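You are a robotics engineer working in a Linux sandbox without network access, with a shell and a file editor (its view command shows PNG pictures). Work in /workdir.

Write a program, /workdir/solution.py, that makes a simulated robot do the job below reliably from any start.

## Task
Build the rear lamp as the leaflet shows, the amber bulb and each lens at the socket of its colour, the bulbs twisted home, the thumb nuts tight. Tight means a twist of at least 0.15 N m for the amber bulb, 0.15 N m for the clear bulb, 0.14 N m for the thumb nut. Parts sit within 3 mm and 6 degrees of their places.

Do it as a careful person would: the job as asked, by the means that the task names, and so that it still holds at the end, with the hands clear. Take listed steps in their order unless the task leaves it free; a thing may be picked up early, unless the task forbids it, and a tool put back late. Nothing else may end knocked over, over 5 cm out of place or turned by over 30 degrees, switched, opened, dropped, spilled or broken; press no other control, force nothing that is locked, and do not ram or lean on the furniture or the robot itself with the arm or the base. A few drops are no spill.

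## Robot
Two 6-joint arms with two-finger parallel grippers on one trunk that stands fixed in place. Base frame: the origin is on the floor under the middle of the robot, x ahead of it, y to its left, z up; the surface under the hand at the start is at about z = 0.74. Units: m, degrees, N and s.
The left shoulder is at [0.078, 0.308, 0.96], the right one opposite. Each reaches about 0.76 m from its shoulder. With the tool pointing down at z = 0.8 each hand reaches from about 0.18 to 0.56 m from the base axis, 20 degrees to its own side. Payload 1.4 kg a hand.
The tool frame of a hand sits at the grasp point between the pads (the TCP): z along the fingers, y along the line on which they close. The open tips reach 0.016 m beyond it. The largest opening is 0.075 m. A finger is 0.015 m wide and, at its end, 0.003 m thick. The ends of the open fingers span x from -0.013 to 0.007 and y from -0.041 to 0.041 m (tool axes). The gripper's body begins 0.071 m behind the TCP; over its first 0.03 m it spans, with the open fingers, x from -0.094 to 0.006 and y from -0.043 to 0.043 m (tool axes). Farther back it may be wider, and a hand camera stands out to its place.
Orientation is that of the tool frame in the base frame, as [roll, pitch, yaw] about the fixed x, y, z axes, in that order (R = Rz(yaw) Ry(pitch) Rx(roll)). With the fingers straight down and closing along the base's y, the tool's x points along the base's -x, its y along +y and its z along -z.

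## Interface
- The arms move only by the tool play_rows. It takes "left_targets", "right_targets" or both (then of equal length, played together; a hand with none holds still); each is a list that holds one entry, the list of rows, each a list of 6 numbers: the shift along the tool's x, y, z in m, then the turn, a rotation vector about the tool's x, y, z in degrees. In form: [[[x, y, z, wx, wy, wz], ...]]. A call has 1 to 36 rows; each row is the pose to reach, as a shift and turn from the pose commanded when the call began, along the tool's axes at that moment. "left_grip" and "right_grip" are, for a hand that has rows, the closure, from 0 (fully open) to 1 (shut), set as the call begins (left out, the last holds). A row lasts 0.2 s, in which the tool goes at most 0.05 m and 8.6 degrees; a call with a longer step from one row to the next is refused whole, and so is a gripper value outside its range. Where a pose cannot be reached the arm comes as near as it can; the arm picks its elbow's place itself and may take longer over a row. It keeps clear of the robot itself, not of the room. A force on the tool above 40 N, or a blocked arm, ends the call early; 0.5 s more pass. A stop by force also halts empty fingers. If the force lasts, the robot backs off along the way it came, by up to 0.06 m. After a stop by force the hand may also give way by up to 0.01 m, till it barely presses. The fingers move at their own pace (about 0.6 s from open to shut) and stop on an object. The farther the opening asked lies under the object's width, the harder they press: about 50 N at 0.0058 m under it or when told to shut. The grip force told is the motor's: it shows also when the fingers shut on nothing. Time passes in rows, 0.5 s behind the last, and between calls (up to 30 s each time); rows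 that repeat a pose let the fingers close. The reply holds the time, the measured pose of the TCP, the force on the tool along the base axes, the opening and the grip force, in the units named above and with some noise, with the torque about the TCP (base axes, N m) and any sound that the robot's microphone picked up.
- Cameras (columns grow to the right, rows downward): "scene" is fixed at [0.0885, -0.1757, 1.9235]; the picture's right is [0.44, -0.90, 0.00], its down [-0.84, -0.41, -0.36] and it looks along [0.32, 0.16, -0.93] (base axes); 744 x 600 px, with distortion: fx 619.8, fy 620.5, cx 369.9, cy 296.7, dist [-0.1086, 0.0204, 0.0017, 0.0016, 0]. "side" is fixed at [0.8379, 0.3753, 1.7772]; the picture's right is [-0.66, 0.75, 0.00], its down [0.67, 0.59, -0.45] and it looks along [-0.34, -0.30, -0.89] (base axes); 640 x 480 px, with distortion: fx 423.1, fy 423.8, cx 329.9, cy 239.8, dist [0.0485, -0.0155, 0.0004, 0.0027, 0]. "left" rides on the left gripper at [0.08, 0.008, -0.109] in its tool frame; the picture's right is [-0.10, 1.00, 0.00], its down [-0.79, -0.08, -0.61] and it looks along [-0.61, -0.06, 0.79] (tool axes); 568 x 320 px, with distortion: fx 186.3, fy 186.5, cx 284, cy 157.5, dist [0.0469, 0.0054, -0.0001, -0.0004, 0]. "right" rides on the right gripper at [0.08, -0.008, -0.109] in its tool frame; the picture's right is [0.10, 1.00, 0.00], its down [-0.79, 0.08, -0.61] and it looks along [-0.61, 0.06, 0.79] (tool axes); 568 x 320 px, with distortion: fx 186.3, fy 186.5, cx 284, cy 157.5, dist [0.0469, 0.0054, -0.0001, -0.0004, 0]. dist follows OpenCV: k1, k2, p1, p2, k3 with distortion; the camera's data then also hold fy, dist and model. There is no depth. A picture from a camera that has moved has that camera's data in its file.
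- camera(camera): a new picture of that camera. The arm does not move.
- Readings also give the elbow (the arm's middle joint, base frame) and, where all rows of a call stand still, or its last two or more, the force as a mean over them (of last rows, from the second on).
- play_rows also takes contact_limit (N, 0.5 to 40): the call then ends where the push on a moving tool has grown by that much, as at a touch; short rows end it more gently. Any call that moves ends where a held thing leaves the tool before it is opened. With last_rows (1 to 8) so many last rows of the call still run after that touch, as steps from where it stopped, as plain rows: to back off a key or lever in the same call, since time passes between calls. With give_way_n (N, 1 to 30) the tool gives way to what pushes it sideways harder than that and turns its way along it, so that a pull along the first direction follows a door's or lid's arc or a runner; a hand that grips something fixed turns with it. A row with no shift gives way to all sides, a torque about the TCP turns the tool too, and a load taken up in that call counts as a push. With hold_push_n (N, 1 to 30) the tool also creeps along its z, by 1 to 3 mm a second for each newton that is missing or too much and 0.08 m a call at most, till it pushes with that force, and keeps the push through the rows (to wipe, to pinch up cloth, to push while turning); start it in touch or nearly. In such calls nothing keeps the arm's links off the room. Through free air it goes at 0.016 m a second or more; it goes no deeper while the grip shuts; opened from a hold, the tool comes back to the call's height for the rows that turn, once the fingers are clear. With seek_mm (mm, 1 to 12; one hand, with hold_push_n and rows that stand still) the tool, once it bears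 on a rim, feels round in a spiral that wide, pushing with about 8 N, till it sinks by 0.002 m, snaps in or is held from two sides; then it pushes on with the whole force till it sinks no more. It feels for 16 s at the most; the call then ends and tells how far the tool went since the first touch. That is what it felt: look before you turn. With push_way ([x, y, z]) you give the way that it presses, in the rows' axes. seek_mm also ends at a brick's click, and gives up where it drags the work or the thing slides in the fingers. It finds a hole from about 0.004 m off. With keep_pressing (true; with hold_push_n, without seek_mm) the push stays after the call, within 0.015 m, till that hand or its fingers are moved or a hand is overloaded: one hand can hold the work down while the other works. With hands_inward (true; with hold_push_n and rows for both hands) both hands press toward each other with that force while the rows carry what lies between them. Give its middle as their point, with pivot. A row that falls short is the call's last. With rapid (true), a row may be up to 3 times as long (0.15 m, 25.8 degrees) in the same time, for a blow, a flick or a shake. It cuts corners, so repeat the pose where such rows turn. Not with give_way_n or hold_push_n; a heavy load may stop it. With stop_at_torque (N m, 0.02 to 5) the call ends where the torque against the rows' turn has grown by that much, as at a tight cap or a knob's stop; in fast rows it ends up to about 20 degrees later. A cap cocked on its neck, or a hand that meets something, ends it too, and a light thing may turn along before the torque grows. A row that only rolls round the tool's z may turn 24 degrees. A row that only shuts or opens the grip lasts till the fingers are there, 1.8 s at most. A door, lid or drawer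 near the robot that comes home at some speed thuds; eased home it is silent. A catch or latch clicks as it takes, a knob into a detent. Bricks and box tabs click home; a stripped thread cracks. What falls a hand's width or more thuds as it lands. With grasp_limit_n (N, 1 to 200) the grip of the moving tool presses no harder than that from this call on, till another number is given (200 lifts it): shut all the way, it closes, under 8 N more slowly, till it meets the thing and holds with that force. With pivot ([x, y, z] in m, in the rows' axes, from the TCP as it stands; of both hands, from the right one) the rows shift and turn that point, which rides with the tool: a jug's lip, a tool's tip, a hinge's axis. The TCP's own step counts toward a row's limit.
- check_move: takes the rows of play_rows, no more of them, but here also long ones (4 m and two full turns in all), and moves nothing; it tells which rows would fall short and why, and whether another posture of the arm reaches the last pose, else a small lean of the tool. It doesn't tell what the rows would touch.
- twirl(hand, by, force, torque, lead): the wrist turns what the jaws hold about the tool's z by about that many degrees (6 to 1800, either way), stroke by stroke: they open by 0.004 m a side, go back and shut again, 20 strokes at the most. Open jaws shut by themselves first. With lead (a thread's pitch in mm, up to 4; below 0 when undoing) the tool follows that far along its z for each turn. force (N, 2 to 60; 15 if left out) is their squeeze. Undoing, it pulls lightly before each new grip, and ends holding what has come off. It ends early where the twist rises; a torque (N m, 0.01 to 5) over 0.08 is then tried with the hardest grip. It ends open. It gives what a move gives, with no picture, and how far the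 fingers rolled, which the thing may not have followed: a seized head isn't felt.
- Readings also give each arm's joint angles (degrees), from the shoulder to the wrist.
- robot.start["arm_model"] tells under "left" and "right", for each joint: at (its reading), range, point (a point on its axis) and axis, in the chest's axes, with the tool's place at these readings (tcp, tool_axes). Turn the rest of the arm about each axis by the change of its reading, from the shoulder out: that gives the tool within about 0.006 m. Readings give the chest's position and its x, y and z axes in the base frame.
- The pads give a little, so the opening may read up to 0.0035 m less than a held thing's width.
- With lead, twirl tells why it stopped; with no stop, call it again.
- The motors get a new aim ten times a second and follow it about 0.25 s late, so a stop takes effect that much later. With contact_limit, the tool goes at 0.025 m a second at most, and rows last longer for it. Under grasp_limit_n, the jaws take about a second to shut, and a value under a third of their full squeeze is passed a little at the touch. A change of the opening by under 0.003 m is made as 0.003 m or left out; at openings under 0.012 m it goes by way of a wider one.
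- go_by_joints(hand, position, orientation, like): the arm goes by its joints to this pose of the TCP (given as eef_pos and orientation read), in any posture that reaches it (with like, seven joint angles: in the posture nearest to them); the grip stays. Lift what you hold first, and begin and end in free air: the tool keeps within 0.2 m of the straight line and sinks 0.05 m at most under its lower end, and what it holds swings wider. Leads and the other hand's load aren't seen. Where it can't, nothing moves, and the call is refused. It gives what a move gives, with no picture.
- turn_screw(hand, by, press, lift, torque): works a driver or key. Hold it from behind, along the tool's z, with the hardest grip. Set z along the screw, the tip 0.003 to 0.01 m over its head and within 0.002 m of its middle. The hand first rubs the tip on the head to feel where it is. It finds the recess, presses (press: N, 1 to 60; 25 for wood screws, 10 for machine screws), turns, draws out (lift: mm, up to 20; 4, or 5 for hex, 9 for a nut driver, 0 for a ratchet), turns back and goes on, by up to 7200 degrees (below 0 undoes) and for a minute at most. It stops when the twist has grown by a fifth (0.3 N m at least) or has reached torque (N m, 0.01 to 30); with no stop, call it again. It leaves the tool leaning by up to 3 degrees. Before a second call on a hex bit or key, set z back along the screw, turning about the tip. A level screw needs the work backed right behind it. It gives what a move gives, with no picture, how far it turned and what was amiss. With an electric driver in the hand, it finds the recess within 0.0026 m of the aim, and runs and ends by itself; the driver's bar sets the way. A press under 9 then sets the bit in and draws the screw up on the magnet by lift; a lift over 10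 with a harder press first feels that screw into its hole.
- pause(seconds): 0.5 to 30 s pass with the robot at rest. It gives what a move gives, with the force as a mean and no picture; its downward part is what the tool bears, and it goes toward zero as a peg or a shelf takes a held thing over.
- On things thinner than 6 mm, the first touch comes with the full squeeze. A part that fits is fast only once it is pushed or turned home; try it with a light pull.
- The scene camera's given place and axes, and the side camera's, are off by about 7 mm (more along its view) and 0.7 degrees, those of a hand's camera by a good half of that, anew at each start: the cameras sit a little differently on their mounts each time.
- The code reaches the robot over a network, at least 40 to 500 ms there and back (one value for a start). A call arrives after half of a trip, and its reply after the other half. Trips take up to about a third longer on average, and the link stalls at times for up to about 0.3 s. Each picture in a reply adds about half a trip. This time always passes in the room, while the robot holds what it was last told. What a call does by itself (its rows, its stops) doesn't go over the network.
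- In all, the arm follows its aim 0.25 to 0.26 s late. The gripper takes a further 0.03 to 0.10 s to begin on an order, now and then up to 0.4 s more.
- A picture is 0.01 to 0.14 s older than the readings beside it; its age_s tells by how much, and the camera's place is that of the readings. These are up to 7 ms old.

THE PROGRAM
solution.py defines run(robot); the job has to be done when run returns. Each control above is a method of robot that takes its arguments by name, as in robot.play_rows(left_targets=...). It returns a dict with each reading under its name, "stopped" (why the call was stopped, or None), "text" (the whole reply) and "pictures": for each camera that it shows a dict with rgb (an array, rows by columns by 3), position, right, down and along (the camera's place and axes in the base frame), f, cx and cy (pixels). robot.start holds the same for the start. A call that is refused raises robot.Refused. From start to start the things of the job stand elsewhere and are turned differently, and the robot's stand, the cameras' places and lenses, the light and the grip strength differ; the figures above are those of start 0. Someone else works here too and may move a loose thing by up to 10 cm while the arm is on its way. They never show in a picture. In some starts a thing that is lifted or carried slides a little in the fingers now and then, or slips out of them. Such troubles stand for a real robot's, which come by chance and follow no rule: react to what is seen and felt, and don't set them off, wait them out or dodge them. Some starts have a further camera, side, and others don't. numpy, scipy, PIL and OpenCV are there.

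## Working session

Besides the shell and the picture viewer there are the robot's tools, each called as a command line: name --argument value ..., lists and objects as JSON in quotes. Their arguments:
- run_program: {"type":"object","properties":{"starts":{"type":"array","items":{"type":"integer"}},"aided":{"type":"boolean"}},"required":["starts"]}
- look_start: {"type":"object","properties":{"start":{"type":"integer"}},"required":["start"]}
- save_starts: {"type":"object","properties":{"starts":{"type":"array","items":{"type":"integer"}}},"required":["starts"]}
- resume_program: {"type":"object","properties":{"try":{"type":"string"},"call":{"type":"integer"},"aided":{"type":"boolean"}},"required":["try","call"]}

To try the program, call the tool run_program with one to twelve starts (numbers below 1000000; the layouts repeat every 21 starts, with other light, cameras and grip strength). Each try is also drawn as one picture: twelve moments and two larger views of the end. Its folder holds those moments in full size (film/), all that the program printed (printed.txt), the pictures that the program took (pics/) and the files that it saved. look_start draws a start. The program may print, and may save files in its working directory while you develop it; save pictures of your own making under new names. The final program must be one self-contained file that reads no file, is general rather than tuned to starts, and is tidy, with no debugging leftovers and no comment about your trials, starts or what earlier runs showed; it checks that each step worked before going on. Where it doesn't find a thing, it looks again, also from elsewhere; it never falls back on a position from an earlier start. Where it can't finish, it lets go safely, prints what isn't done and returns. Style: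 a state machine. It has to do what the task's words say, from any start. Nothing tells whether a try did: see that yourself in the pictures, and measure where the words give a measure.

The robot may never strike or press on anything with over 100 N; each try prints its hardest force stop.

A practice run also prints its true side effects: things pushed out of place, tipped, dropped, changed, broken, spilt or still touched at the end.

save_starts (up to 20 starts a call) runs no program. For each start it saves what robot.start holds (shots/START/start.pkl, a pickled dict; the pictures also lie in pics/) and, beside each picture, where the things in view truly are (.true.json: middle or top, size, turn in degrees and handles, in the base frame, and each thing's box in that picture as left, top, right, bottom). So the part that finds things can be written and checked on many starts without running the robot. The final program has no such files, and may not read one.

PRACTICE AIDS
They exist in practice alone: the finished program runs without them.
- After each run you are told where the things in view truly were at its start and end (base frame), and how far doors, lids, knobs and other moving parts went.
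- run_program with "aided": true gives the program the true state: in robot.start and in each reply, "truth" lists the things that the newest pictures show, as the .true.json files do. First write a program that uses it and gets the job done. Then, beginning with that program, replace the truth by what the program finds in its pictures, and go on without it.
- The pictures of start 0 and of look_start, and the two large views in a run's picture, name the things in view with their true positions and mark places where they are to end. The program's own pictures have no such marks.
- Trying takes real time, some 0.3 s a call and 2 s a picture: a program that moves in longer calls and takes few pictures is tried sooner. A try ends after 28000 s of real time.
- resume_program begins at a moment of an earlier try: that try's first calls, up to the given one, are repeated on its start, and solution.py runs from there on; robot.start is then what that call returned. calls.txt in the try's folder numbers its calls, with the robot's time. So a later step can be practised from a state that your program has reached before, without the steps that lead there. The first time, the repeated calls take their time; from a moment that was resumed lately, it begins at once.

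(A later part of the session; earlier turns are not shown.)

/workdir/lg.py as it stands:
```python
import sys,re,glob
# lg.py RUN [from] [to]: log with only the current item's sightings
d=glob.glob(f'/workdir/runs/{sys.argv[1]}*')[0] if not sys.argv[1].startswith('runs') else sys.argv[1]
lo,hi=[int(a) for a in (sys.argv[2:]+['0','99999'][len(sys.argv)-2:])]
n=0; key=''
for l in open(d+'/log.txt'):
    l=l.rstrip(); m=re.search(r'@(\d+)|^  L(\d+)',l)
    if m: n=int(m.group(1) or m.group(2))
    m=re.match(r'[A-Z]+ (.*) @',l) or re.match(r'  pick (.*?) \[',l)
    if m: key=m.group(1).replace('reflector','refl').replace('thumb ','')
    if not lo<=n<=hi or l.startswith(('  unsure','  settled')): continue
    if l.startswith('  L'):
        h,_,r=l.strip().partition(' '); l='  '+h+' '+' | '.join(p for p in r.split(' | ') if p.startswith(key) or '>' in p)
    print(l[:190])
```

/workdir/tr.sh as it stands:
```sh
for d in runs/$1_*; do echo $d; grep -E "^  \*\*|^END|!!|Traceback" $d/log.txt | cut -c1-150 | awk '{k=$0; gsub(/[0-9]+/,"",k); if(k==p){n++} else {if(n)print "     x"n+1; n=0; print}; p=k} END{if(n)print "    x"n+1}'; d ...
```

run_program --starts '[43,46,47,50,52,56,59,62,78,51,55,44]' --aided true

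```text
start 43: the program ran to its end; ended at 1887 s after 913 calls; force stops 0; side effects: none; picture: runs/079_start43/film.png
truly, at the start (base frame, m): lamp housing middle [0.604, -0.005, 0.764], turned -4.0 degrees; reflector bowl middle [0.571, 0.281, 0.764], turned 6.0 degrees; amber lens middle [0.536, -0.471, 0.759], turned -112.0 degrees; reflector bowl middle [0.686, 0.49, 0.756], turned -129.0 degrees; red lens middle [0.455, -0.118, 0.759], turned -96.0 degrees; reflector bowl middle [0.514, 0.11, 0.756], turned 148.0 degrees; clear lens middle [0.52, -0.354, 0.759], turned 77.0 degrees; blue seal middle [0.738, 0.273, 0.758], turned -112.0 degrees; chrome bezel middle [0.691, -0.392, 0.76], turned -90.0 degrees; amber bulb middle [0.495, 0.29, 0.769], turned -94.0 degrees; clear bulb middle [0.392, 0.132, 0.75], turned -118.0 degrees; clear bulb middle [0.456, 0.421, 0.751], turned -103.0 degrees; thumb nut middle [0.536, -0.2, 0.747], turned 121.0 degrees; thumb nut middle [0.437, -0.186, 0.747], turned -7.0 degrees; bulb block middle [0.495, 0.29, 0.748], turned -94.0 degrees; reflector block middle [0.59, 0.307, 0.747], turned -90.0 degrees
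truly, at the end (base frame, m): lamp housing middle [0.444, -0.095, 0.764], turned 85.0 degrees; reflector bowl middle [0.451, -0.096, 0.764], turned -56.0 degrees; amber lens middle [0.445, -0.17, 0.791], turned -77.0 degrees; reflector bowl middle [0.445, -0.17, 0.764], turned 155.0 degrees; red lens middle [0.45, -0.096, 0.791], turned -60.0 degrees; reflector bowl middle [0.457, -0.022, 0.764], turned 116.0 degrees; clear lens middle [0.457, -0.023, 0.791], turned 130.0 degrees; blue seal middle [0.451, -0.096, 0.771], turned -95.0 degrees; chrome bezel middle [0.451, -0.097, 0.779], turned -95.0 degrees; amber bulb middle [0.445, -0.17, 0.777], turned 119.0 degrees; clear bulb middle [0.451, -0.096, 0.777], turned 60.0 degrees; clear bulb middle [0.458, -0.022, 0.777], turned 111.0 degrees; thumb nut middle [0.439, -0.233, 0.789], turned 29.0 degrees; thumb nut middle [0.464, 0.042, 0.789], turned -119.0 degrees
The lamp is built.
setbacks 0

start 46: the program ran to its end; ended at 1933 s after 923 calls; force stops 0; side effects: none; picture: runs/079_start46/film.png
truly, at the start (base frame, m): lamp housing middle [0.577, -0.109, 0.764], turned -81.0 degrees; reflector bowl middle [0.483, 0.349, 0.756], turned 95.0 degrees; amber lens middle [0.542, -0.589, 0.759], turned 104.0 degrees; reflector bowl middle [0.569, 0.345, 0.756], turned -165.0 degrees; red lens middle [0.49, -0.341, 0.759], turned -173.0 degrees; reflector bowl middle [0.439, -0.111, 0.756], turned -40.0 degrees; clear lens middle [0.562, -0.475, 0.759], turned -85.0 degrees; blue seal middle [0.674, 0.225, 0.758], turned -88.0 degrees; chrome bezel middle [0.711, -0.487, 0.76], turned -107.0 degrees; amber bulb middle [0.424, 0.104, 0.751], turned -74.0 degrees; clear bulb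 middle [0.426, 0.007, 0.751], turned 123.0 degrees; clear bulb middle [0.443, 0.185, 0.751], turned 15.0 degrees; thumb nut middle [0.424, -0.297, 0.747], turned -116.0 degrees; thumb nut middle [0.43, -0.447, 0.747], turned -42.0 degrees; bulb block middle [0.483, 0.176, 0.748], turned -90.0 degrees; reflector block middle [0.578, 0.206, 0.747], turned -90.0 degrees
truly, at the end (base frame, m): lamp housing middle [0.464, -0.101, 0.764], turned -76.0 degrees; reflector bowl middle [0.44, -0.03, 0.764], turned 48.0 degrees; amber lens middle [0.441, -0.03, 0.791], turned 148.0 degrees; reflector bowl middle [0.476, -0.174, 0.764], turned 177.0 degrees; red lens middle [0.458, -0.102, 0.791], turned -120.0 degrees; reflector bowl middle [0.458, -0.102, 0.764], turned -49.0 degrees; clear lens middle [0.476, -0.174, 0.791], turned -57.0 degrees; blue seal middle [0.458, -0.102, 0.771], turned -76.0 degrees; chrome bezel middle [0.458, -0.101, 0.779], turned -76.0 degrees; amber bulb middle [0.44, -0.03, 0.777], turned 110.0 degrees; clear bulb middle [0.475, -0.174, 0.777], turned 178.0 degrees; clear bulb middle [0.458, -0.102, 0.777], turned -150.0 degrees; thumb nut middle [0.49, -0.236, 0.789], turned -152.0 degrees; thumb nut middle [0.425, 0.032, 0.789], turned -37.0 degrees
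The lamp is built.
setbacks 2

start 47: the program ran to its end; ended at 1669 s after 858 calls; force stops 0; side effects: none; picture: runs/079_start47/film.png
truly, at the start (base frame, m): lamp housing middle [0.561, -0.042, 0.764], turned -148.0 degrees; reflector bowl middle [0.564, 0.414, 0.756], turned -112.0 degrees; amber lens middle [0.462, -0.534, 0.759], turned -139.0 degrees; reflector bowl middle [0.465, 0.425, 0.756], turned 161.0 degrees; red lens middle [0.432, -0.276, 0.759], turned 1.0 degrees; reflector bowl middle [0.588, 0.16, 0.764], turned -151.0 degrees; clear lens middle [0.548, -0.26, 0.759], turned -97.0 degrees; blue seal middle [0.771, 0.267, 0.758], turned -116.0 degrees; chrome bezel middle [0.665, -0.382, 0.76], turned -85.0 degrees; amber bulb middle [0.367, 0.244, 0.751], turned 101.0 degrees; clear bulb middle [0.363, 0.176, 0.751], turned 93.0 degrees; clear bulb middle [0.456, 0.273, 0.769], turned -99.0 degrees; thumb nut middle [0.435, -0.364, 0.747], turned -122.0 degrees; thumb nut middle [0.506, -0.365, 0.747], turned -41.0 degrees; bulb block middle [0.447, 0.216, 0.748], turned -99.0 degrees; reflector block middle [0.566, 0.273, 0.747], turned -85.0 degrees
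truly, at the end (base frame, m): lamp housing middle [0.42, -0.08, 0.764], turned -89.0 degrees; reflector bowl middle [0.414, -0.081, 0.764], turned -173.0 degrees; amber lens middle [0.413, -0.006, 0.791], turned -127.0 degrees; reflector bowl middle [0.412, -0.006, 0.764], turned 151.0 degrees; red lens middle [0.414, -0.08, 0.791], turned -30.0 degrees; clear lens middle [0.414, -0.155, 0.791], turned -146.0 degrees; blue seal middle [0.413, -0.08, 0.771], turned -89.0 degrees; chrome bezel middle [0.413, -0.08, 0.779], turned -90.0 degrees; amber bulb middle [0.412, -0.006, 0.777], turned 65.0 degrees; clear bulb middle [0.413, -0.08, 0.777], turned 96.0 degrees; clear bulb middle [0.414, -0.154, 0.777], turned 112.0 degrees; thumb nut middle [0.411, 0.058, 0.789], turned 24.0 degrees; thumb nut middle [0.415, -0.218, 0.789], turned -48.0 degrees
The lamp is built.
setbacks 2

start 50: the program ran to its end; ended at 1950 s after 863 calls; force stops 0; side effects: none; picture: runs/079_start50/film.png
truly, at the start (base frame, m): lamp housing middle [0.454, -0.03, 0.764], turned 34.0 degrees; reflector bowl middle [0.698, 0.28, 0.756], turned 114.0 degrees; amber lens middle [0.456, -0.45, 0.759], turned -179.0 degrees; reflector bowl middle [0.48, 0.3, 0.764], turned -88.0 degrees; red lens middle [0.481, -0.248, 0.759], turned 154.0 degrees; reflector bowl middle [0.332, 0.337, 0.756], turned 37.0 degrees; clear lens middle [0.45, -0.355, 0.759], turned -77.0 degrees; blue seal middle [0.585, 0.369, 0.758], turned -85.0 degrees; chrome bezel middle [0.605, -0.386, 0.76], turned -92.0 degrees; amber bulb middle [0.325, 0.154, 0.751], turned 91.0 degrees; clear bulb middle [0.408, 0.172, 0.751], turned 20.0 degrees; clear bulb middle [0.408,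 0.363, 0.769], turned -87.0 degrees; thumb nut middle [0.361, -0.19, 0.747], turned 123.0 degrees; thumb nut middle [0.348, -0.441, 0.747], turned -50.0 degrees; bulb block middle [0.411, 0.305, 0.748], turned -87.0 degrees; reflector block middle [0.48, 0.3, 0.747], turned -88.0 degrees
truly, at the end (base frame, m): lamp housing middle [0.408, 0.006, 0.764], turned 54.0 degrees; reflector bowl middle [0.413, 0.002, 0.764], turned 36.0 degrees; amber lens middle [0.37, -0.059, 0.791], turned -98.0 degrees; reflector bowl middle [0.37, -0.058, 0.764], turned -176.0 degrees; red lens middle [0.413, 0.001, 0.791], turned -151.0 degrees; reflector bowl middle [0.456, 0.062, 0.764], turned 21.0 degrees; clear lens middle [0.456, 0.062, 0.791], turned -2.0 degrees; blue seal middle [0.413, 0.002, 0.771], turned -126.0 degrees; chrome bezel middle [0.413, 0.001, 0.779], turned -126.0 degrees; amber bulb middle [0.37, -0.059, 0.777], turned 29.0 degrees; clear bulb middle [0.413, 0.002, 0.777], turned 47.0 degrees; clear bulb middle [0.456, 0.062, 0.777], turned 158.0 degrees; thumb nut middle [0.493, 0.114, 0.789], turned 136.0 degrees; thumb nut middle [0.333, -0.111, 0.789], turned -19.0 degrees
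The lamp is built.
setbacks 7

start 52: the program ran to its end; ended at 1612 s after 806 calls; force stops 0; side effects: none; picture: runs/079_start52/film.png
truly, at the start (base frame, m): lamp housing middle [0.582, -0.115, 0.764], turned -102.0 degrees; reflector bowl middle [0.477, 0.173, 0.764], turned 1.0 degrees; amber lens middle [0.394, -0.452, 0.759], turned -86.0 degrees; reflector bowl middle [0.475, 0.405, 0.756], turned -147.0 degrees; red lens middle [0.472, -0.343, 0.759], turned -86.0 degrees; reflector bowl middle [0.353, -0.174, 0.756], turned -147.0 degrees; clear lens middle [0.478, -0.441, 0.759], turned -90.0 degrees; blue seal middle [0.605, 0.237, 0.758], turned -103.0 degrees; chrome bezel middle [0.573, -0.462, 0.76], turned -91.0 degrees; amber bulb middle [0.318, 0.113, 0.751], turned -141.0 degrees; clear bulb middle [0.431, -0.107, 0.751], turned -78.0 degrees; clear bulb middle [0.335, 0.195, 0.751], turned -95.0 degrees; thumb nut middle [0.441, -0.202, 0.747], turned -151.0 degrees; thumb nut middle [0.359, -0.519, 0.747], turned -124.0 degrees; bulb block middle [0.383, 0.176, 0.748], turned -90.0 degrees; reflector block middle [0.475, 0.21, 0.747], turned -92.0 degrees
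truly, at the end (base frame, m): lamp housing middle [0.437, -0.065, 0.764], turned -54.0 degrees; reflector bowl middle [0.474, -0.129, 0.764], turned -30.0 degrees; amber lens middle [0.389, -0.008, 0.791], turned 18.0 degrees; reflector bowl middle [0.389, -0.008, 0.764], turned 159.0 degrees; red lens middle [0.432, -0.068, 0.791], turned -22.0 degrees; reflector bowl middle [0.432, -0.069, 0.764], turned -111.0 degrees; clear lens middle [0.474, -0.129, 0.791], turned -37.0 degrees; blue seal middle [0.431, -0.069, 0.771], turned -55.0 degrees; chrome bezel middle [0.432, -0.069, 0.779], turned -55.0 degrees; amber bulb middle [0.389, -0.009, 0.777], turned -55.0 degrees; clear bulb middle [0.475, -0.129, 0.777], turned 31.0 degrees; clear bulb middle [0.432, -0.069, 0.777], turned 27.0 degrees; thumb nut middle [0.512, -0.181, 0.789], turned 175.0 degrees; thumb nut middle [0.351, 0.043, 0.789], turned -51.0 degrees
The lamp is built.
setbacks 0

start 56: the program ran to its end; ended at 1835 s after 943 calls; force stops 0; side effects: none; picture: runs/079_start56/film.png
truly, at the start (base frame, m): lamp housing middle [0.575, -0.014, 0.764], turned -90.0 degrees; reflector bowl middle [0.453, 0.475, 0.756], turned 128.0 degrees; amber lens middle [0.513, -0.51, 0.759], turned 3.0 degrees; reflector bowl middle [0.531, 0.336, 0.764], turned -83.0 degrees; red lens middle [0.44, -0.117, 0.759], turned -26.0 degrees; reflector bowl middle [0.701, -0.015, 0.756], turned -122.0 degrees; clear lens middle [0.548, -0.348, 0.759], turned 28.0 degrees; blue seal middle [0.697, 0.346, 0.758], turned -63.0 degrees; chrome bezel middle [0.668, -0.385, 0.76], turned -87.0 degrees; amber bulb middle [0.378, 0.235, 0.751], turned -53.0 degrees; clear bulb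 middle [0.435, 0.021, 0.751], turned 159.0 degrees; clear bulb middle [0.367, 0.351, 0.751], turned -45.0 degrees; thumb nut middle [0.388, -0.271, 0.747], turned 120.0 degrees; thumb nut middle [0.445, -0.452, 0.747], turned -158.0 degrees; bulb block middle [0.433, 0.276, 0.748], turned -90.0 degrees; reflector block middle [0.53, 0.299, 0.747], turned -98.0 degrees
truly, at the end (base frame, m): lamp housing middle [0.448, -0.098, 0.764], turned -73.0 degrees; reflector bowl middle [0.42, -0.029, 0.764], turned 95.0 degrees; amber lens middle [0.421, -0.029, 0.791], turned 62.0 degrees; reflector bowl middle [0.441, -0.1, 0.764], turned -125.0 degrees; red lens middle [0.442, -0.1, 0.791], turned -11.0 degrees; reflector bowl middle [0.463, -0.17, 0.764], turned -63.0 degrees; clear lens middle [0.463, -0.17, 0.791], turned 55.0 degrees; blue seal middle [0.441, -0.1, 0.771], turned -73.0 degrees; chrome bezel middle [0.442, -0.1, 0.779], turned -74.0 degrees; amber bulb middle [0.42, -0.029, 0.777], turned 82.0 degrees; clear bulb middle [0.442, -0.1, 0.777], turned 92.0 degrees; thumb nut middle [0.481, -0.232, 0.789], turned 94.0 degrees; thumb nut middle [0.402, 0.033, 0.789], turned -123.0 degrees
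The lamp is built.
setbacks 2

start 59: the program ran to its end; ended at 1675 s after 819 calls; force stops 0; side effects: none; picture: runs/079_start59/film.png
truly, at the start (base frame, m): lamp housing middle [0.493, -0.068, 0.764], turned 30.0 degrees; reflector bowl middle [0.401, 0.444, 0.756], turned 170.0 degrees; amber lens middle [0.401, -0.543, 0.759], turned -75.0 degrees; reflector bowl middle [0.616, 0.109, 0.756], turned 37.0 degrees; red lens middle [0.44, -0.243, 0.759], turned -78.0 degrees; reflector bowl middle [0.477, 0.267, 0.764], turned -121.0 degrees; clear lens middle [0.405, -0.407, 0.759], turned 69.0 degrees; blue seal middle [0.595, 0.324, 0.758], turned -84.0 degrees; chrome bezel middle [0.591, -0.367, 0.76], turned -99.0 degrees; amber bulb middle [0.326, 0.217, 0.751], turned -80.0 degrees; clear bulb middle [0.538, 0.09, 0.751], turned -53.0 degrees; clear bulb middle [0.34, 0.329, 0.751], turned 98.0 degrees; thumb nut middle [0.363, -0.269, 0.747], turned 169.0 degrees; thumb nut middle [0.319, -0.266, 0.747], turned -57.0 degrees; bulb block middle [0.383, 0.276, 0.748], turned -90.0 degrees; reflector block middle [0.494, 0.322, 0.747], turned -91.0 degrees
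truly, at the end (base frame, m): lamp housing middle [0.361, -0.031, 0.764], turned 76.0 degrees; reflector bowl middle [0.367, -0.033, 0.764], turned 107.0 degrees; amber lens middle [0.35, -0.104, 0.791], turned 41.0 degrees; reflector bowl middle [0.349, -0.104, 0.764], turned 4.0 degrees; red lens middle [0.367, -0.033, 0.791], turned -12.0 degrees; clear lens middle [0.385, 0.039, 0.791], turned 145.0 degrees; blue seal middle [0.366, -0.032, 0.771], turned -104.0 degrees; chrome bezel middle [0.368, -0.033, 0.779], turned -104.0 degrees; amber bulb middle [0.35, -0.104, 0.777], turned 92.0 degrees; clear bulb middle [0.385, 0.04, 0.777], turned -29.0 degrees; thumb nut middle [0.334, -0.166, 0.789], turned 161.0 degrees; thumb nut middle [0.4, 0.102, 0.789], turned -86.0 degrees
The lamp is built.
setbacks 3

start 62: the program ran to its end; ended at 332 s after 148 calls; force stops 0; side effects: none; picture: runs/079_start62/film.png
truly, at the start (base frame, m): lamp housing middle [0.472, -0.044, 0.764], turned -88.0 degrees; reflector bowl middle [0.715, 0.013, 0.756], turned -91.0 degrees; amber lens middle [0.527, -0.492, 0.759], turned 176.0 degrees; reflector bowl middle [0.586, 0.097, 0.756], turned 7.0 degrees; red lens middle [0.581, -0.182, 0.759], turned 3.0 degrees; reflector bowl middle [0.63, -0.066, 0.756], turned -108.0 degrees; clear lens middle [0.516, -0.37, 0.759], turned -9.0 degrees; blue seal middle [0.679, 0.323, 0.758], turned -92.0 degrees; chrome bezel middle [0.686, -0.306, 0.76], turned -85.0 degrees; amber bulb middle [0.427, 0.236, 0.751], turned 82.0 degrees; clear bulb middle [0.41, 0.149, 0.751], turned -180.0 degrees; clear bulb middle [0.513, 0.424, 0.751], turned -131.0 degrees; thumb nut middle [0.503, -0.287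, 0.747], turned -81.0 degrees; thumb nut middle [0.447, -0.339, 0.747], turned 154.0 degrees; bulb block middle [0.483, 0.276, 0.748], turned -90.0 degrees; reflector block middle [0.578, 0.306, 0.747], turned -90.0 degrees
truly, at the end (base frame, m): lamp housing middle [0.472, -0.044, 0.764], turned -88.0 degrees; reflector bowl middle [0.734, 0.003, 0.756], turned -126.0 degrees; amber lens middle [0.527, -0.492, 0.759], turned 176.0 degrees; reflector bowl middle [0.466, -0.044, 0.764], turned -11.0 degrees; red lens middle [0.581, -0.182, 0.759], turned 3.0 degrees; reflector bowl middle [0.468, -0.117, 0.764], turned -117.0 degrees; clear lens middle [0.516, -0.37, 0.759], turned -9.0 degrees; blue seal middle [0.679, 0.323, 0.758], turned -92.0 degrees; chrome bezel middle [0.686, -0.306, 0.76], turned -85.0 degrees; amber bulb middle [0.427, 0.236, 0.751], turned 82.0 degrees; clear bulb middle [0.41, 0.149, 0.751], turned -180.0 degrees; clear bulb middle [0.513, 0.424, 0.751], turned -131.0 degrees; thumb nut middle [0.503, -0.287, 0.747], turned -81.0 degrees; thumb nut middle [0.447, -0.339, 0.747], turned 154.0 degrees; leaflet middle [0.897, -0.027, 0.873], turned -88.0 degrees; bezel rest middle [0.686, -0.306, 0.748], turned -85.0 degrees
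setbacks 17

start 78: the program ran to its end; ended at 1612 s after 865 calls; force stops 0; side effects: lamp on the floor; lamp bulb on the floor; lamp bowl on the floor; lamp bulb on the floor; lamp bowl on the floor; picture: runs/079_start78/film.png
truly, at the start (base frame, m): lamp housing middle [0.463, 0.107, 0.764], turned 117.0 degrees; reflector bowl middle [0.513, 0.578, 0.76], turned -85.0 degrees; amber lens middle [0.484, -0.357, 0.759], turned -118.0 degrees; reflector bowl middle [0.486, 0.442, 0.76], turned -107.0 degrees; red lens middle [0.478, -0.131, 0.759], turned -121.0 degrees; reflector bowl middle [0.661, 0.042, 0.756], turned -123.0 degrees; clear lens middle [0.538, -0.251, 0.759], turned 165.0 degrees; blue seal middle [0.668, 0.393, 0.758], turned -102.0 degrees; chrome bezel middle [0.671, -0.201, 0.76], turned -94.0 degrees; amber bulb middle [0.433, 0.376, 0.769], turned -90.0 degrees; clear bulb middle [0.373, 0.369, 0.751], turned -29.0 degrees; clear bulb middle [0.383, 0.451, 0.751], turned 48.0 degrees; thumb nut middle [0.396, -0.113, 0.747], turned -129.0 degrees; thumb nut middle [0.384, -0.16, 0.747], turned 89.0 degrees; bulb block middle [0.433, 0.376, 0.748], turned -90.0 degrees; reflector block middle [0.538, 0.439, 0.747], turned -95.0 degrees
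truly, at the end (base frame, m): lamp housing middle [0.283, 0.251, 0.036], turned 166.0 degrees; reflector bowl middle [0.414, 0.262, 0.756], turned 8.0 degrees; amber lens middle [0.484, -0.357, 0.759], turned -118.0 degrees; red lens middle [0.478, -0.131, 0.759], turned -121.0 degrees; clear lens middle [0.538, -0.251, 0.759], turned 165.0 degrees; blue seal middle [0.668, 0.393, 0.758], turned -102.0 degrees; chrome bezel middle [0.671, -0.201, 0.76], turned -94.0 degrees; clear bulb middle [0.383, 0.451, 0.751], turned 48.0 degrees; thumb nut middle [0.396, -0.113, 0.747], turned -129.0 degrees; thumb nut middle [0.384, -0.16, 0.747], turned 89.0 degrees; bezel rest middle [0.671, -0.201, 0.748], turned -94.0 degrees; fuse carton middle [0.538, -0.746, 0.75], turned -93.0 degrees; spark plug carton middle [0.463, -0.741, 0.751], turned -86.0 degrees; hose clip carton middle [0.618, -0.741, 0.752], turned -88.0 degrees
setbacks 17

start 51: the program ran to its end; ended at 2038 s after 904 calls; force stops 0; side effects: none; picture: runs/079_start51/film.png
truly, at the start (base frame, m): lamp housing middle [0.581, 0.001, 0.764], turned -93.0 degrees; reflector bowl middle [0.588, 0.503, 0.756], turned -58.0 degrees; amber lens middle [0.485, -0.482, 0.759], turned 52.0 degrees; reflector bowl middle [0.459, 0.037, 0.756], turned 105.0 degrees; red lens middle [0.579, -0.24, 0.759], turned -80.0 degrees; reflector bowl middle [0.725, 0.129, 0.756], turned 21.0 degrees; clear lens middle [0.545, -0.365, 0.759], turned -118.0 degrees; blue seal middle [0.71, 0.34, 0.758], turned -96.0 degrees; chrome bezel middle [0.73, -0.377, 0.76], turned -94.0 degrees; amber bulb middle [0.417, 0.343, 0.751], turned -117.0 degrees; clear bulb middle [0.459, 0.12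, 0.751], turned -177.0 degrees; clear bulb middle [0.487, 0.445, 0.751], turned -49.0 degrees; thumb nut middle [0.438, -0.185, 0.747], turned 118.0 degrees; thumb nut middle [0.437, -0.255, 0.747], turned 46.0 degrees; bulb block middle [0.483, 0.276, 0.748], turned -90.0 degrees; reflector block middle [0.578, 0.306, 0.747], turned -90.0 degrees
truly, at the end (base frame, m): lamp housing middle [0.443, 0.017, 0.764], turned -87.0 degrees; reflector bowl middle [0.436, 0.017, 0.764], turned -113.0 degrees; amber lens middle [0.433, 0.09, 0.791], turned 124.0 degrees; reflector bowl middle [0.433, 0.091, 0.764], turned 131.0 degrees; red lens middle [0.437, 0.017, 0.791], turned -25.0 degrees; reflector bowl middle [0.44, -0.057, 0.764], turned -45.0 degrees; clear lens middle [0.44, -0.057, 0.791], turned -84.0 degrees; blue seal middle [0.436, 0.016, 0.771], turned -87.0 degrees; chrome bezel middle [0.436, 0.017, 0.779], turned -87.0 degrees; amber bulb middle [0.433, 0.09, 0.777], turned 127.0 degrees; clear bulb middle [0.436, 0.017, 0.777], turned 119.0 degrees; clear bulb middle [0.44, -0.057, 0.777], turned 98.0 degrees; thumb nut middle [0.429, 0.154, 0.789], turned 109.0 degrees; thumb nut middle [0.443, -0.121, 0.789], turned -9.0 degrees
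The lamp is built.
setbacks 1

start 55: the program ran to its end; ended at 1596 s after 822 calls; force stops 0; side effects: none; picture: runs/079_start55/film.png
truly, at the start (base frame, m): lamp housing middle [0.513, 0.175, 0.764], turned -179.0 degrees; reflector bowl middle [0.477, 0.399, 0.764], turned 70.0 degrees; amber lens middle [0.426, -0.369, 0.759], turned -73.0 degrees; reflector bowl middle [0.388, 0.558, 0.756], turned 80.0 degrees; red lens middle [0.459, -0.042, 0.759], turned -63.0 degrees; reflector bowl middle [0.542, 0.06, 0.756], turned -5.0 degrees; clear lens middle [0.46, -0.227, 0.759], turned -86.0 degrees; blue seal middle [0.592, 0.439, 0.758], turned -91.0 degrees; chrome bezel middle [0.665, -0.278, 0.76], turned -111.0 degrees; amber bulb middle [0.29, 0.346, 0.749], turned 123.0 degrees; clear bulb middle [0.309, 0.237, 0.751], turned -95.0 degrees; clear bulb middle [0.32, 0.434, 0.751], turned -65.0 degrees; thumb nut middle [0.365, -0.116, 0.747], turned 112.0 degrees; thumb nut middle [0.395, -0.286, 0.747], turned 179.0 degrees; bulb block middle [0.383, 0.376, 0.748], turned -90.0 degrees; reflector block middle [0.5, 0.443, 0.747], turned -91.0 degrees
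truly, at the end (base frame, m): lamp housing middle [0.398, 0.03, 0.764], turned -131.0 degrees; reflector bowl middle [0.392, 0.035, 0.764], turned -9.0 degrees; amber lens middle [0.441, 0.09, 0.791], turned -33.0 degrees; reflector bowl middle [0.345, -0.022, 0.764], turned 16.0 degrees; red lens middle [0.393, 0.034, 0.791], turned -11.0 degrees; reflector bowl middle [0.441, 0.091, 0.764], turned -3.0 degrees; clear lens middle [0.345, -0.022, 0.791], turned -71.0 degrees; blue seal middle [0.393, 0.035, 0.771], turned -131.0 degrees; chrome bezel middle [0.393, 0.034, 0.779], turned -131.0 degrees; amber bulb middle [0.441, 0.091, 0.777], turned 122.0 degrees; clear bulb middle [0.345, -0.022, 0.777], turned -166.0 degrees; clear bulb middle [0.393, 0.035, 0.777], turned 44.0 degrees; thumb nut middle [0.483, 0.139, 0.789], turned 120.0 degrees; thumb nut middle [0.303, -0.07, 0.789], turned -173.0 degrees; bulb block middle [0.383, 0.376, 0.748], turned -90.0 degrees
The lamp is built.
setbacks 0

start 44: the program ran to its end; ended at 1635 s after 840 calls; force stops 0; side effects: none; picture: runs/079_start44/film.png
truly, at the start (base frame, m): lamp housing middle [0.592, -0.046, 0.764], turned -25.0 degrees; reflector bowl middle [0.425, 0.377, 0.756], turned -1.0 degrees; amber lens middle [0.536, -0.542, 0.759], turned -12.0 degrees; reflector bowl middle [0.509, 0.118, 0.756], turned -58.0 degrees; red lens middle [0.582, -0.202, 0.759], turned -90.0 degrees; reflector bowl middle [0.71, 0.105, 0.756], turned 1.0 degrees; clear lens middle [0.583, -0.346, 0.759], turned -95.0 degrees; blue seal middle [0.73, 0.322, 0.758], turned -63.0 degrees; chrome bezel middle [0.696, -0.328, 0.76], turned -97.0 degrees; amber bulb middle [0.498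, 0.272, 0.769], turned -85.0 degrees; clear bulb middle [0.436, 0.246, 0.751], turned -111.0 degrees; clear bulb middle [0.467, 0.465, 0.751], turned 114.0 degrees; thumb nut middle [0.463, -0.23, 0.747], turned -34.0 degrees; thumb nut middle [0.414, -0.321, 0.747], turned -170.0 degrees; bulb block middle [0.498, 0.272, 0.748], turned -85.0 degrees; reflector block middle [0.578, 0.306, 0.747], turned -90.0 degrees
truly, at the end (base frame, m): lamp housing middle [0.465, -0.041, 0.764], turned -81.0 degrees; reflector bowl middle [0.446, 0.031, 0.764], turned -76.0 degrees; amber lens middle [0.446, 0.03, 0.791], turned 51.0 degrees; reflector bowl middle [0.459, -0.042, 0.764], turned -71.0 degrees; red lens middle [0.459, -0.042, 0.791], turned -46.0 degrees; reflector bowl middle [0.47, -0.116, 0.764], turned -43.0 degrees; clear lens middle [0.47, -0.115, 0.791], turned -34.0 degrees; blue seal middle [0.458, -0.042, 0.771], turned -81.0 degrees; chrome bezel middle [0.458, -0.043, 0.779], turned -81.0 degrees; amber bulb middle [0.446, 0.031, 0.777], turned 93.0 degrees; clear bulb middle [0.458, -0.042, 0.777], turned 104.0 degrees; clear bulb middle [0.47, -0.115, 0.777], turned 94.0 degrees; thumb nut middle [0.436, 0.094, 0.789], turned -97.0 degrees; thumb nut middle [0.48, -0.179, 0.789], turned -137.0 degrees
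The lamp is built.
setbacks 0
```

```bash
cd /workdir; sh tr.sh 079 | cut -c1-140; python3 lg.py runs/079_start78 | cut -c1-170 | head -120
```

```text
runs/079_start43
  ** The lamp is built.
END END calls 913 t 1886.7 real 1707 cpu 140 setbacks 0
runs/079_start44
  ** The lamp is built.
END END calls 840 t 1634.6 real 1630 cpu 123 setbacks 0
runs/079_start46
  ** fetch: the amber lens is not where it was
  ** fit: the right arm stopped: stopped in row 7 (right hand): the held thing left the tool; the commanded pose is now the measured one
  ** The lamp is built.
END END calls 923 t 1933.4 real 1811 cpu 169 setbacks 2
runs/079_start47
  ** fetch: the clear bulb is not where it was
  ** fetch: the amber lens is not where it was
  ** The lamp is built.
END END calls 858 t 1669.4 real 1596 cpu 142 setbacks 2
runs/079_start50
  ** fetch: the reflector is not where it was
     x2
  ** fetch: the grip on the reflector is 0 mm wide
  ** fetch: the reflector cannot be gripped where it seems to be
  ** fit: there is no way to bring the reflector to its seat
     x2
  ** fetch: the clear bulb is not where it was
  ** The lamp is built.
END END calls 863 t 1949.5 real 2042 cpu 314 setbacks 7
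runs/079_start51
  ** fetch: the clear lens is not where it was
  ** The lamp is built.
END END calls 904 t 2037.6 real 1764 cpu 135 setbacks 1
runs/079_start52
  ** The lamp is built.
END END calls 806 t 1611.5 real 1581 cpu 136 setbacks 0
runs/079_start55
  ** The lamp is built.
END END calls 822 t 1595.8 real 1591 cpu 143 setbacks 0
runs/079_start56
  ** fit: the amber bulb does not go in
     x2
  ** The lamp is built.
END END calls 943 t 1835.2 real 1725 cpu 161 setbacks 2
runs/079_start59
  ** fit: there is no way to bring the reflector to its seat
     x2
  ** fetch: the thumb nut is not where it was
  ** The lamp is built.
END END calls 819 t 1674.9 real 1618 cpu 128 setbacks 3
runs/079_start62
  ** fetch: the grip on the reflector is 5 mm wide
  ** fetch: there is no way to bring the reflector to its seat
     x4
END RECOVER calls 148 t 331.6 real 417 cpu 75 setbacks 17
runs/079_start78
  ** fit: the clear bulb does not go in
  !! 278 heard: thud, thud, thud, thud
  ** fit: the left arm stopped: stopped in row 11 (left hand): the held thing left the tool; the commanded pose is now the measured one
END SURVEY calls 865 t 1611.5 real 1240 cpu 255 setbacks 17
START  @0 t0
CALIBRATE  @6 t10
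  survey scene [ 346. -502.  704.] leaflet  | housing e[17,10,0] | seal e[22,15,0] | bezel e[15,5,0] | reflector block  | bulb block  | red lens e[8,19,0] | amber lens e[
  L10 housing 0.99/225e[8,2,0]
  L12 housing 0.97/355e[5,3,0]
  L14 seal 1.00/468e[4,3,0]
  L16 seal 1.00/367e[4,4,0]
  L20 housing 0.94/306e[3,2,0]
  L22 housing 0.93/313e[2,1,0]
  L24 bezel 0.90/385e[0,0,0]
  L26 bezel 0.88/337e[2,0,0]
  survey scene [ 334. -510.  690.] leaflet  | housing e[3,1,0] | seal e[4,3,0] | bezel e[2,0,0] | reflector block  | bulb block  | red lens e[-4,11,0] | amber lens e[-3,1
SURVEY  @28 t56
INSPECT housing @28 t56
  L31 housing 0.98/243e[3,1,0]
INSPECT reflector @31 t63
  L35 refl 0.62~0.62/149e[5,2,0]
INSPECT red lens @35 t67
  L39 red lens 0.91/122e[3,2,0]
INSPECT thumb nut @39 t84
  L41 nut 1.00/36e[3,2,0] | nut 1.00/36e[2,3,0]
INSPECT clear lens @41 t86
  L43 clear lens 0.79~0.79/125e[2,3,0]
INSPECT amber lens @43 t88
  L45 amber lens 0.84>0.84/139e[0,6,0]
INSPECT bezel @45 t90
  L47 bezel 0.88~0.89/341e[1,5,0]
INSPECT seal @47 t93
  L51 seal 1.00/476e[1,8,0]
INSPECT reflector @51 t108
  L53 refl 0.46>0.69/213e[-4,8,2]t62/60
INSPECT clear bulb @53 t110
  L55 clear bulb 0.70>0.74/74e[-2,8,0]t82/82 | clear bulb 0.60>0.69/96e[-3,8,0]t82/82
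INSPECT reflector @55 t118
  L57 refl 0.74/167e[-5,8,2]t62/61 | refl 0.24>0.63/159e[-5,7,1]t62/64
HAUL reflector @57 t126
  pull 0.138 [-95.3 -55. ]
  L62 refl 0.85/43e[-3,8,0]
  shut 5.0 24.4 z56
INSPECT housing @70 t156
  L74 housing 0.99/262e[-4,8,0]
HAUL reflector @74 t168
FETCH reflector @74 t168
  pick reflector [481.8 449.3 761.7] left cost 2.2 lean 46 pitch 15 -> [410.8 152.1 751. ]
  L77 refl? 0.51/140e[-4,7,1]t62/64 | refl 0.67~0.71/286e[-4,7,1]t62/61
  L79 refl? 0.52/136e[-3,7,1]t62/64 | refl 0.69~0.71/283e[-3,8,1]t62/61
  shut 52.6 55.0 z35
  L86 refl 0.62/252e[-5,8,1]t61/59
FIT reflector @86 t195
  L89 refl 0.64/252e[-4,9,2]t4/2
  L91 refl 0.64/251e[-3,8,2]t3/1
  release reflector off [0.9 0.9 2.4] tilt 0.5 F [-1.1 -0.5  2.9]
CHECK reflector @98 t223
  seated 0.73 d1.5 [ 0.2 -0.4  0.3] t1
  astray 0.72 d7.1 [ 2.   2.6 -5.1] t3
  L101 refl 0.73~0.72/241e[-3,8,1]
FETCH reflector @101 t227
  pick reflector [509.5 584.7 760.8] left cost 4.5 lean 32 pitch 35 -> [419.3  78.1 751.3]
  L104 refl 0.65>0.78/295e[-3,7,1]t62/61
  L106 refl 0.85/312e[-3,7,1]t62/61
  shut 52.6 55.1 z37
  L111 refl 0.75/253e[-3,8,0]t62/61
FIT reflector @111 t244
  L113 refl 0.76/253e[-2,9,-2]t2/4
  L115 refl 0.75/254e[-2,10,-1]t5/0
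  release reflector off [-1.3  1.3  1.4] tilt 0.3 F [-1.4  0.1  2.7]
CHECK reflector @126 t280
  seated 0.60 d2.2 [-0.8  0.  -0.5] t2
  astray 0.80 d10.1 [ 1.7  4.8 -7.3] t4
  L129 refl? 0.60>0.80/196e[-3,7,0]
  seated 0.70 d1.2 [-0.2 -0.2  0.6] t1
  astray 0.71 d6.1 [-3.3  2.3 -2.2] t7
  L131 refl 0.70~0.71/236e[-3,8,1]
FETCH reflector @131 t289
  pick reflector [659.4  49.3 755.8] left cost 3.3 lean 45 pitch 45 -> [534. 210. 740.]
  L136 refl 0.65~0.64/206e[-1,7,0]
  L138 refl 0.52>0.65/195e[-2,8,1]
  shut 51.4 54.8 z40
  L147 refl 0.69/123e[-4,6,3]
  L149 refl 0.73/123e[-3,10,-1]t2/2
  release reflector off [ 0.   0.  -0.5] tilt 0.2 F [-0.2  0.3  3. ]
  L153 refl 0.65~0.65/215e[-2,9,0]
FETCH reflector @153 t334
  pick reflector [535.6 208.6 755.9] left cost 2.0 lean 10 pitch 10 -> [426.1   5.1 751.2]
  L155 refl 0.80~0.80/244e[-3,8,0]
  L157 refl 0.78~0.79/249e[-3,9,0]
  shut 52.9 55.2 z37
  L162 refl 0.75/197e[-3,8,0]
FIT reflector @162 t355
  L164 refl 0.81/198e[-2,9,0]t2/0
  L166 refl 0.73/197e[-2,9,0]t2/0
  release reflector off [0.9 0.5 1.1] tilt 0.2 F [1.  0.7 5.5]
CHECK reflector @175 t381
  seated 0.90 d0.9 [-0.2  0.6 -0.3] t0
  astray 0.90 d2.0 [ 0.5  1.3 -1.2] t1
  L180 refl 0.90~0.90/184e[-2,8,0]
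FETCH amber bulb @180 t386
  pick amber bulb [429.4 383.8 768.8] left cost 0.9 lean 10 pitch 10 -> [426.4   5.  756.4]
  L183 amber bulb 0.84/58e[-4,8,0]
  L185 amber bulb 0.86/58e[-3,8,0]
  shut 24.2 26.1 z49
  L191 amber bulb 0.55~0.66/43e[-3,8,0]
FIT amber bulb @191 t401
  L193 amber bulb 0.69/43e[-2,9,1]t1/1
  L195 amber bulb 0.63/45e[-3,8,1]t1/1
  stir [ 1.  -0.9  3.2] [ 1.  -0.3  2.2]
  release amber bulb off [-0.7 -0.5  1. ] tilt 0.2 F [ 0.4 -0.8  5. ]
TURN amber bulb @205 t429
  turn amber bulb right 8 140 -70
  L210 
  L212 
  shut 23.5 55.5 z62
  torque 10 7 10 9 22 23 19 48 w 23.6 turned 94
FETCH clear bulb @224 t462
  pick clear bulb [370.  378.1 751.2] left cost 3.6 lean 37 pitch 45 -> [413.4 152.4 756.6]
  L231 clear bulb 0.73>0.75/95e[-7,5,0]t82/82
  L233 clear bulb 0.72~0.71/89e[-6,5,0]t82/82
  shut 23.8 27.5 z20
  L241 clear bulb 0.78/59e[-7,5,-1]t82/82
FIT clear bulb @241 t496
```

```bash
cd /workdir; awk '/^FIT clear bulb @241/{p=1} p' runs/079_start78/log.txt | head -50 | cut -c1-220; awk '$1>=241 && $1<=282' runs/079_start78/trace.txt | cut -c1-150
```

```text
FIT clear bulb @241 t496
  L243 housing 0.82/306e[-2,7,0] | clear bulb 0.64/58e[-4,9,5]t0/2
  unsure [0.9 0.8] z 1.5 major -5 sight -65 -0.99 tool y -177
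  L245 housing 0.84/320e[-2,7,0] | clear bulb 0.62/58e[-3,8,5]t2/1
  settled [0.3 0.4 0.9] 2
  stir [ 0.8 -0.2  3.5] [-0.6  2.   5. ]
  stir [ 1.2 -0.1  3.6] [-0.5  0.9 -1.4]
  unsure [0.9 0.8] z 1.5 major -5 sight -62 -0.99 tool y -177
  L254 housing 0.81/331e[-2,7,0] | clear bulb 0.60/58e[-2,8,5]
  settled [ 0.5 -0.4  0.9] 4
  stir [ 2.8 -0.3  3.3] [-2.7  2.2  6.3]
  stir [ 3.  -0.4  3.5] [ 0.   1.9 -0.5]
  unsure [0.9 0.8] z 1.5 major -6 sight -58 -0.99 tool y -176
  L265 housing 0.84/328e[-2,8,0] | clear bulb 0.66/59e[-2,8,6]t1/1
  settled [ 0.1 -0.5  0.5] 1
  stir [ 0.3 -1.4 11. ] [-3.3  5.8  8.4]
  stir [-0.1 -0.7 10.3] [-3.6  3.3  2.8]
  stir [0.9 1.9 4.3] [-2.5  0.9 -0.8]
  stir [0.1 0.7 3.7] [-0.2  2.5 -1.9]
  ** fit: the clear bulb does not go in
RECOVER clear bulb @273 t571
  shut 23.8 27.0 z67
  L276 seal 0.96/217e[-3,9,0] | clear bulb 0.62/57e[-2,9,6]t9/7
FIT clear bulb @276 t574
  !! 278 heard: thud, thud, thud, thud
  ** fit: the left arm stopped: stopped in row 11 (left hand): the held thing left the tool; the commanded pose is now the measured one
RECOVER clear bulb @278 t586
  shut 0.0 0.0 z107
SURVEY clear bulb @285 t593
INSPECT housing @285 t593
  L288 housing? 0.02>0.04/477e[132,-178,0]t138/0 | clear bulb? 0.44>0.53/23e[-22,-239,44]t82/0
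  L290 housing? 0.01~0.01/371e[132,-178,0]t138/0
  L292 housing? 0.00>0.02/365e[132,-178,0]t138/0
SURVEY housing @292 t611
  survey scene [ 332. -498.  694.] leaflet  | housing LOST | reflector block  | bulb block  | clear bulb e[-22,-239,44]t82/0
  survey side [ 332. -498.  694.] leaflet  | housing LOST | reflector block  | bulb block  | clear bulb e[-22,-239,44]t82/0
  survey left [ 332. -498.  694.] leaflet  | housing LOST | reflector block e[-6,10,-3] | bulb block e[-2,8,0] | clear bulb e[-22,-239,44]t82/0
  L301 seal 1.00/500e[-3,9,0]
  survey left [ 332. -498.  694.] leaflet  | housing LOST | reflector block e[-6,10,-3] | bulb block e[-2,8,0] | clear bulb e[-22,-239,44]t82/0
  survey left [ 332. -498.  694.] leaflet  | housing LOST | reflector block e[-6,10,-3] | bulb block e[-2,8,0] | clear bulb e[-22,-239,44]t82/0
  L307 seal 1.00/420e[-3,9,0]
  survey left [ 332. -498.  694.] leaflet  | housing LOST | reflector block e[-6,10,-3] | bulb block e[-2,8,0] | clear bulb e[-22,-239,44]t82/0
  L313 red lens 0.92/109e[-1,8,1] | nut 1.00/29e[-1,8,0]
  survey right [ 332. -498.  694.] leaflet  | housing LOST | reflector block  | bulb block  | clear bulb e[-22,-239,44]t82/0
  L316 bezel 0.82/331e[-2,9,-1]
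  survey right [ 332. -498.  694.] leaflet e[-100,1,-132] | housing LOST | reflector block  | bulb block  | clear bulb e[-22,-239,44]t82/0
  survey right [ 332. -498.  694.] leaflet  | housing LOST | reflector block  | bulb block  | clear bulb e[-22,-239,44]t82/0
  L322 bezel 0.75/214e[-2,8,-1] | clear lens 0.75/108e[-1,9,0]
  survey right [ 332. -498.  694.] leaflet  | housing LOST | reflector block  | bulb block  | clear bulb e[-22,-239,44]t82/0
INSPECT clear bulb @323 t657
242 l travel go tcp [412.7 162.  112.3] inH [-76.   -0.4  68.6] lag  w 23.8 27.0 [-4.  -0.1  1.4] -0.05
244 l glide fit tcp [415.  160.1  80.7] inH [-75.3  -1.2  36.6] lag  w 23.8 26.7 [-5.3  0.1  2.3] 0.03
246 l settle feel_in tcp [417.  159.1  81. ] inH [-74.2   1.1  37.3] lag  w 23.8 26.7 [-0.2  0.7  0.4] -0.01
247 l settle feel_in tcp [416.3 159.1  80.7] inH [-74.2   0.5  36.9] lag  w 23.8 26.2 [0.6 0.5 2.2] -0.06
248 l sink feel_in tcp [415.5 159.1  63.2] inH [-74.2  -0.5  19.5] lag  w 23.8 26.7 [1.  0.6 0.6] -0.03
249 l sink feel_in tcp [415.3 159.1  62.8] inH [-74.2  -0.8  19. ] lag  w 23.8 27.5 [-0.6  2.   5. ] -0.01
250 l slide stir tcp [415.7 159.2  62.8] inH [-74.1  -0.   19.1] lag  w 23.8 27.3 [-0.5  0.9 -1.4] -0.02
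251 l slide stir tcp [415.6 159.1  62.8] inH [-73.9  -0.2  19.1] lag  w 23.8 27.0 [-0.4  3.4 -0.9] -0.07
252 l glide rise tcp [414.  160.3  73.9] inH [-76.4  -2.   30.1] lag  w 23.8 26.4 [-2.2 -0.3 -1.7] -0.02
253 l glide fit tcp [414.8 159.7  76. ] inH [-75.4  -1.3  32.2] lag  w 23.8 26.8 [-0.5 -0.2 -2.8] -0.02
255 l settle feel_in tcp [412.  158.6  80.4] inH [-73.3  -1.8  37. ] lag  w 23.8 26.4 [-0.1  0.4  1.7] -0.02
256 l settle feel_in tcp [410.5 158.6  80.2] inH [-73.5  -3.6  36.8] lag  w 23.8 26.9 [-0.8  0.1  1.8] -0.05
257 l settle feel_in tcp [410.6 158.8  80.2] inH [-73.7  -3.3  36.8] lag  w 23.8 26.8 [ 0.7 -0.1  3.3] -0.01
258 l settle feel_in tcp [412.  159.   80.3] inH [-73.8  -1.6  37. ] lag  w 23.8 27.0 [ 0.2 -0.1  1.9] -0.04
259 l sink feel_in tcp [412.4 159.5  63.8] inH [-74.2  -1.3  20.5] lag  w 23.8 26.6 [0.2 1.3 1.8] -0.02
260 l sink feel_in tcp [412.8 159.7  62.2] inH [-74.3  -1.   18.8] lag  w 23.8 26.7 [-2.7  2.2  6.3] 0.01
261 l slide stir tcp [413.  159.6  62.4] inH [-74.1  -0.8  19. ] lag  w 23.6 26.2 [ 0.   1.9 -0.5] -0.05
262 l slide stir tcp [413.  159.6  62.2] inH [-74.1  -0.6  18.9] lag  w 23.8 26.7 [-1.5  1.1 -0.8] -0.02
263 l glide rise tcp [410.8 160.9  73.4] inH [-76.6  -3.   29.9] lag  w 23.8 27.0 [-0.3  0.  -1.5] -0.02
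264 l glide fit tcp [410.5 160.1  76.4] inH [-75.5  -3.5  33. ] lag  w 23.8 26.5 [ 1.1 -0.3 -2.4] 0.02
266 l settle feel_in tcp [413.  159.9  79.6] inH [-73.    2.8  36.6] lag  w 23.8 26.8 [-1.2  0.9  1.9] -0.03
267 l sink feel_in tcp [411.6 159.7  74.6] inH [-71.7   0.7  31.7] lag  w 23.8 26.6 [-3.3  5.8  8.4] -0.05
268 l slide stir tcp [411.2 160.3  73.9] inH [-72.2   0.6  31.1] lag  w 23.6 26.3 [-3.6  3.3  2.8] -0.05
269 l slide stir tcp [412.3 163.   63.1] inH [-76.5   2.5  20. ] lag  w 23.8 26.9 [ 0.   0.1 -3.3] -0.06
270 l sink feel_in tcp [412.3 162.9  62.9] inH [-76.4   2.5  19.8] lag  w 23.8 26.9 [-2.5  0.9 -0.8] 0.0
271 l slide stir tcp [411.4 161.8  62.3] inH [-74.6   1.3  19.3] lag  w 23.8 26.8 [-0.2  2.5 -1.9] -0.04
272 l slide stir tcp [411.8 162.   61.8] inH [-74.8   1.8  18.8] lag  w 23.8 26.5 [-1.7  2.6  0.5] -0.01
273 l glide rise tcp [408.5 163.4  67.4] inH [-77.8  -2.1  24.2] lag  w 23.8 26.8 [ 0.8 -0.4 -5.6] -0.01
274 l shut still_holds tcp [408.2 163.7  67.1] inH [-84.8  -2.1  66.5] lag  w 23.8 27.0 [-0.2 -0.7 -1. ] 0.01
275 l glide rise tcp [400.3 169.   98.3] inH [-86.7 -11.5  54.6] lag  w 23.6 27.3 [-0.8 -0.9 -5.8] 0.01
277 l travel go tcp [397.2 118.7 163.3] inH [-17.9  15.8 145.4] lag  w 43.4 36.5 [ 1.   2.7 22.2] 0.37
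278 l travel go tcp [354.  214.  107.1] inH [-122.4  -34.6   69.8] lag  w 37.8 0.1 [ 1.3  1.2 -1.3] 0.08
279 l resync shut tcp [353.7 214.4 107. ] inH [-139.5  -50.8  106. ] lag  w 17.8 0.0 [ 0.2 -0.4  0.2] -0.01
280 l shut still_holds tcp [353.7 214.4 107. ] inH [-139.6  -50.8  106. ] lag  w 0.0 0.1 [0.  0.1 0.4] 0.0
281 l shut still_holds tcp [353.7 214.4 106.7] inH [-139.6  -50.8  105.7] lag  w 0.0 0.0 [ 0.2 -0.3  0.4] 0.02
282 l shut still_holds tcp [353.7 214.5 106.7] inH [-139.6  -50.8  105.7] lag  w 0.0 0.0 [ 0.4 -0.6  0.4] 0.0
```

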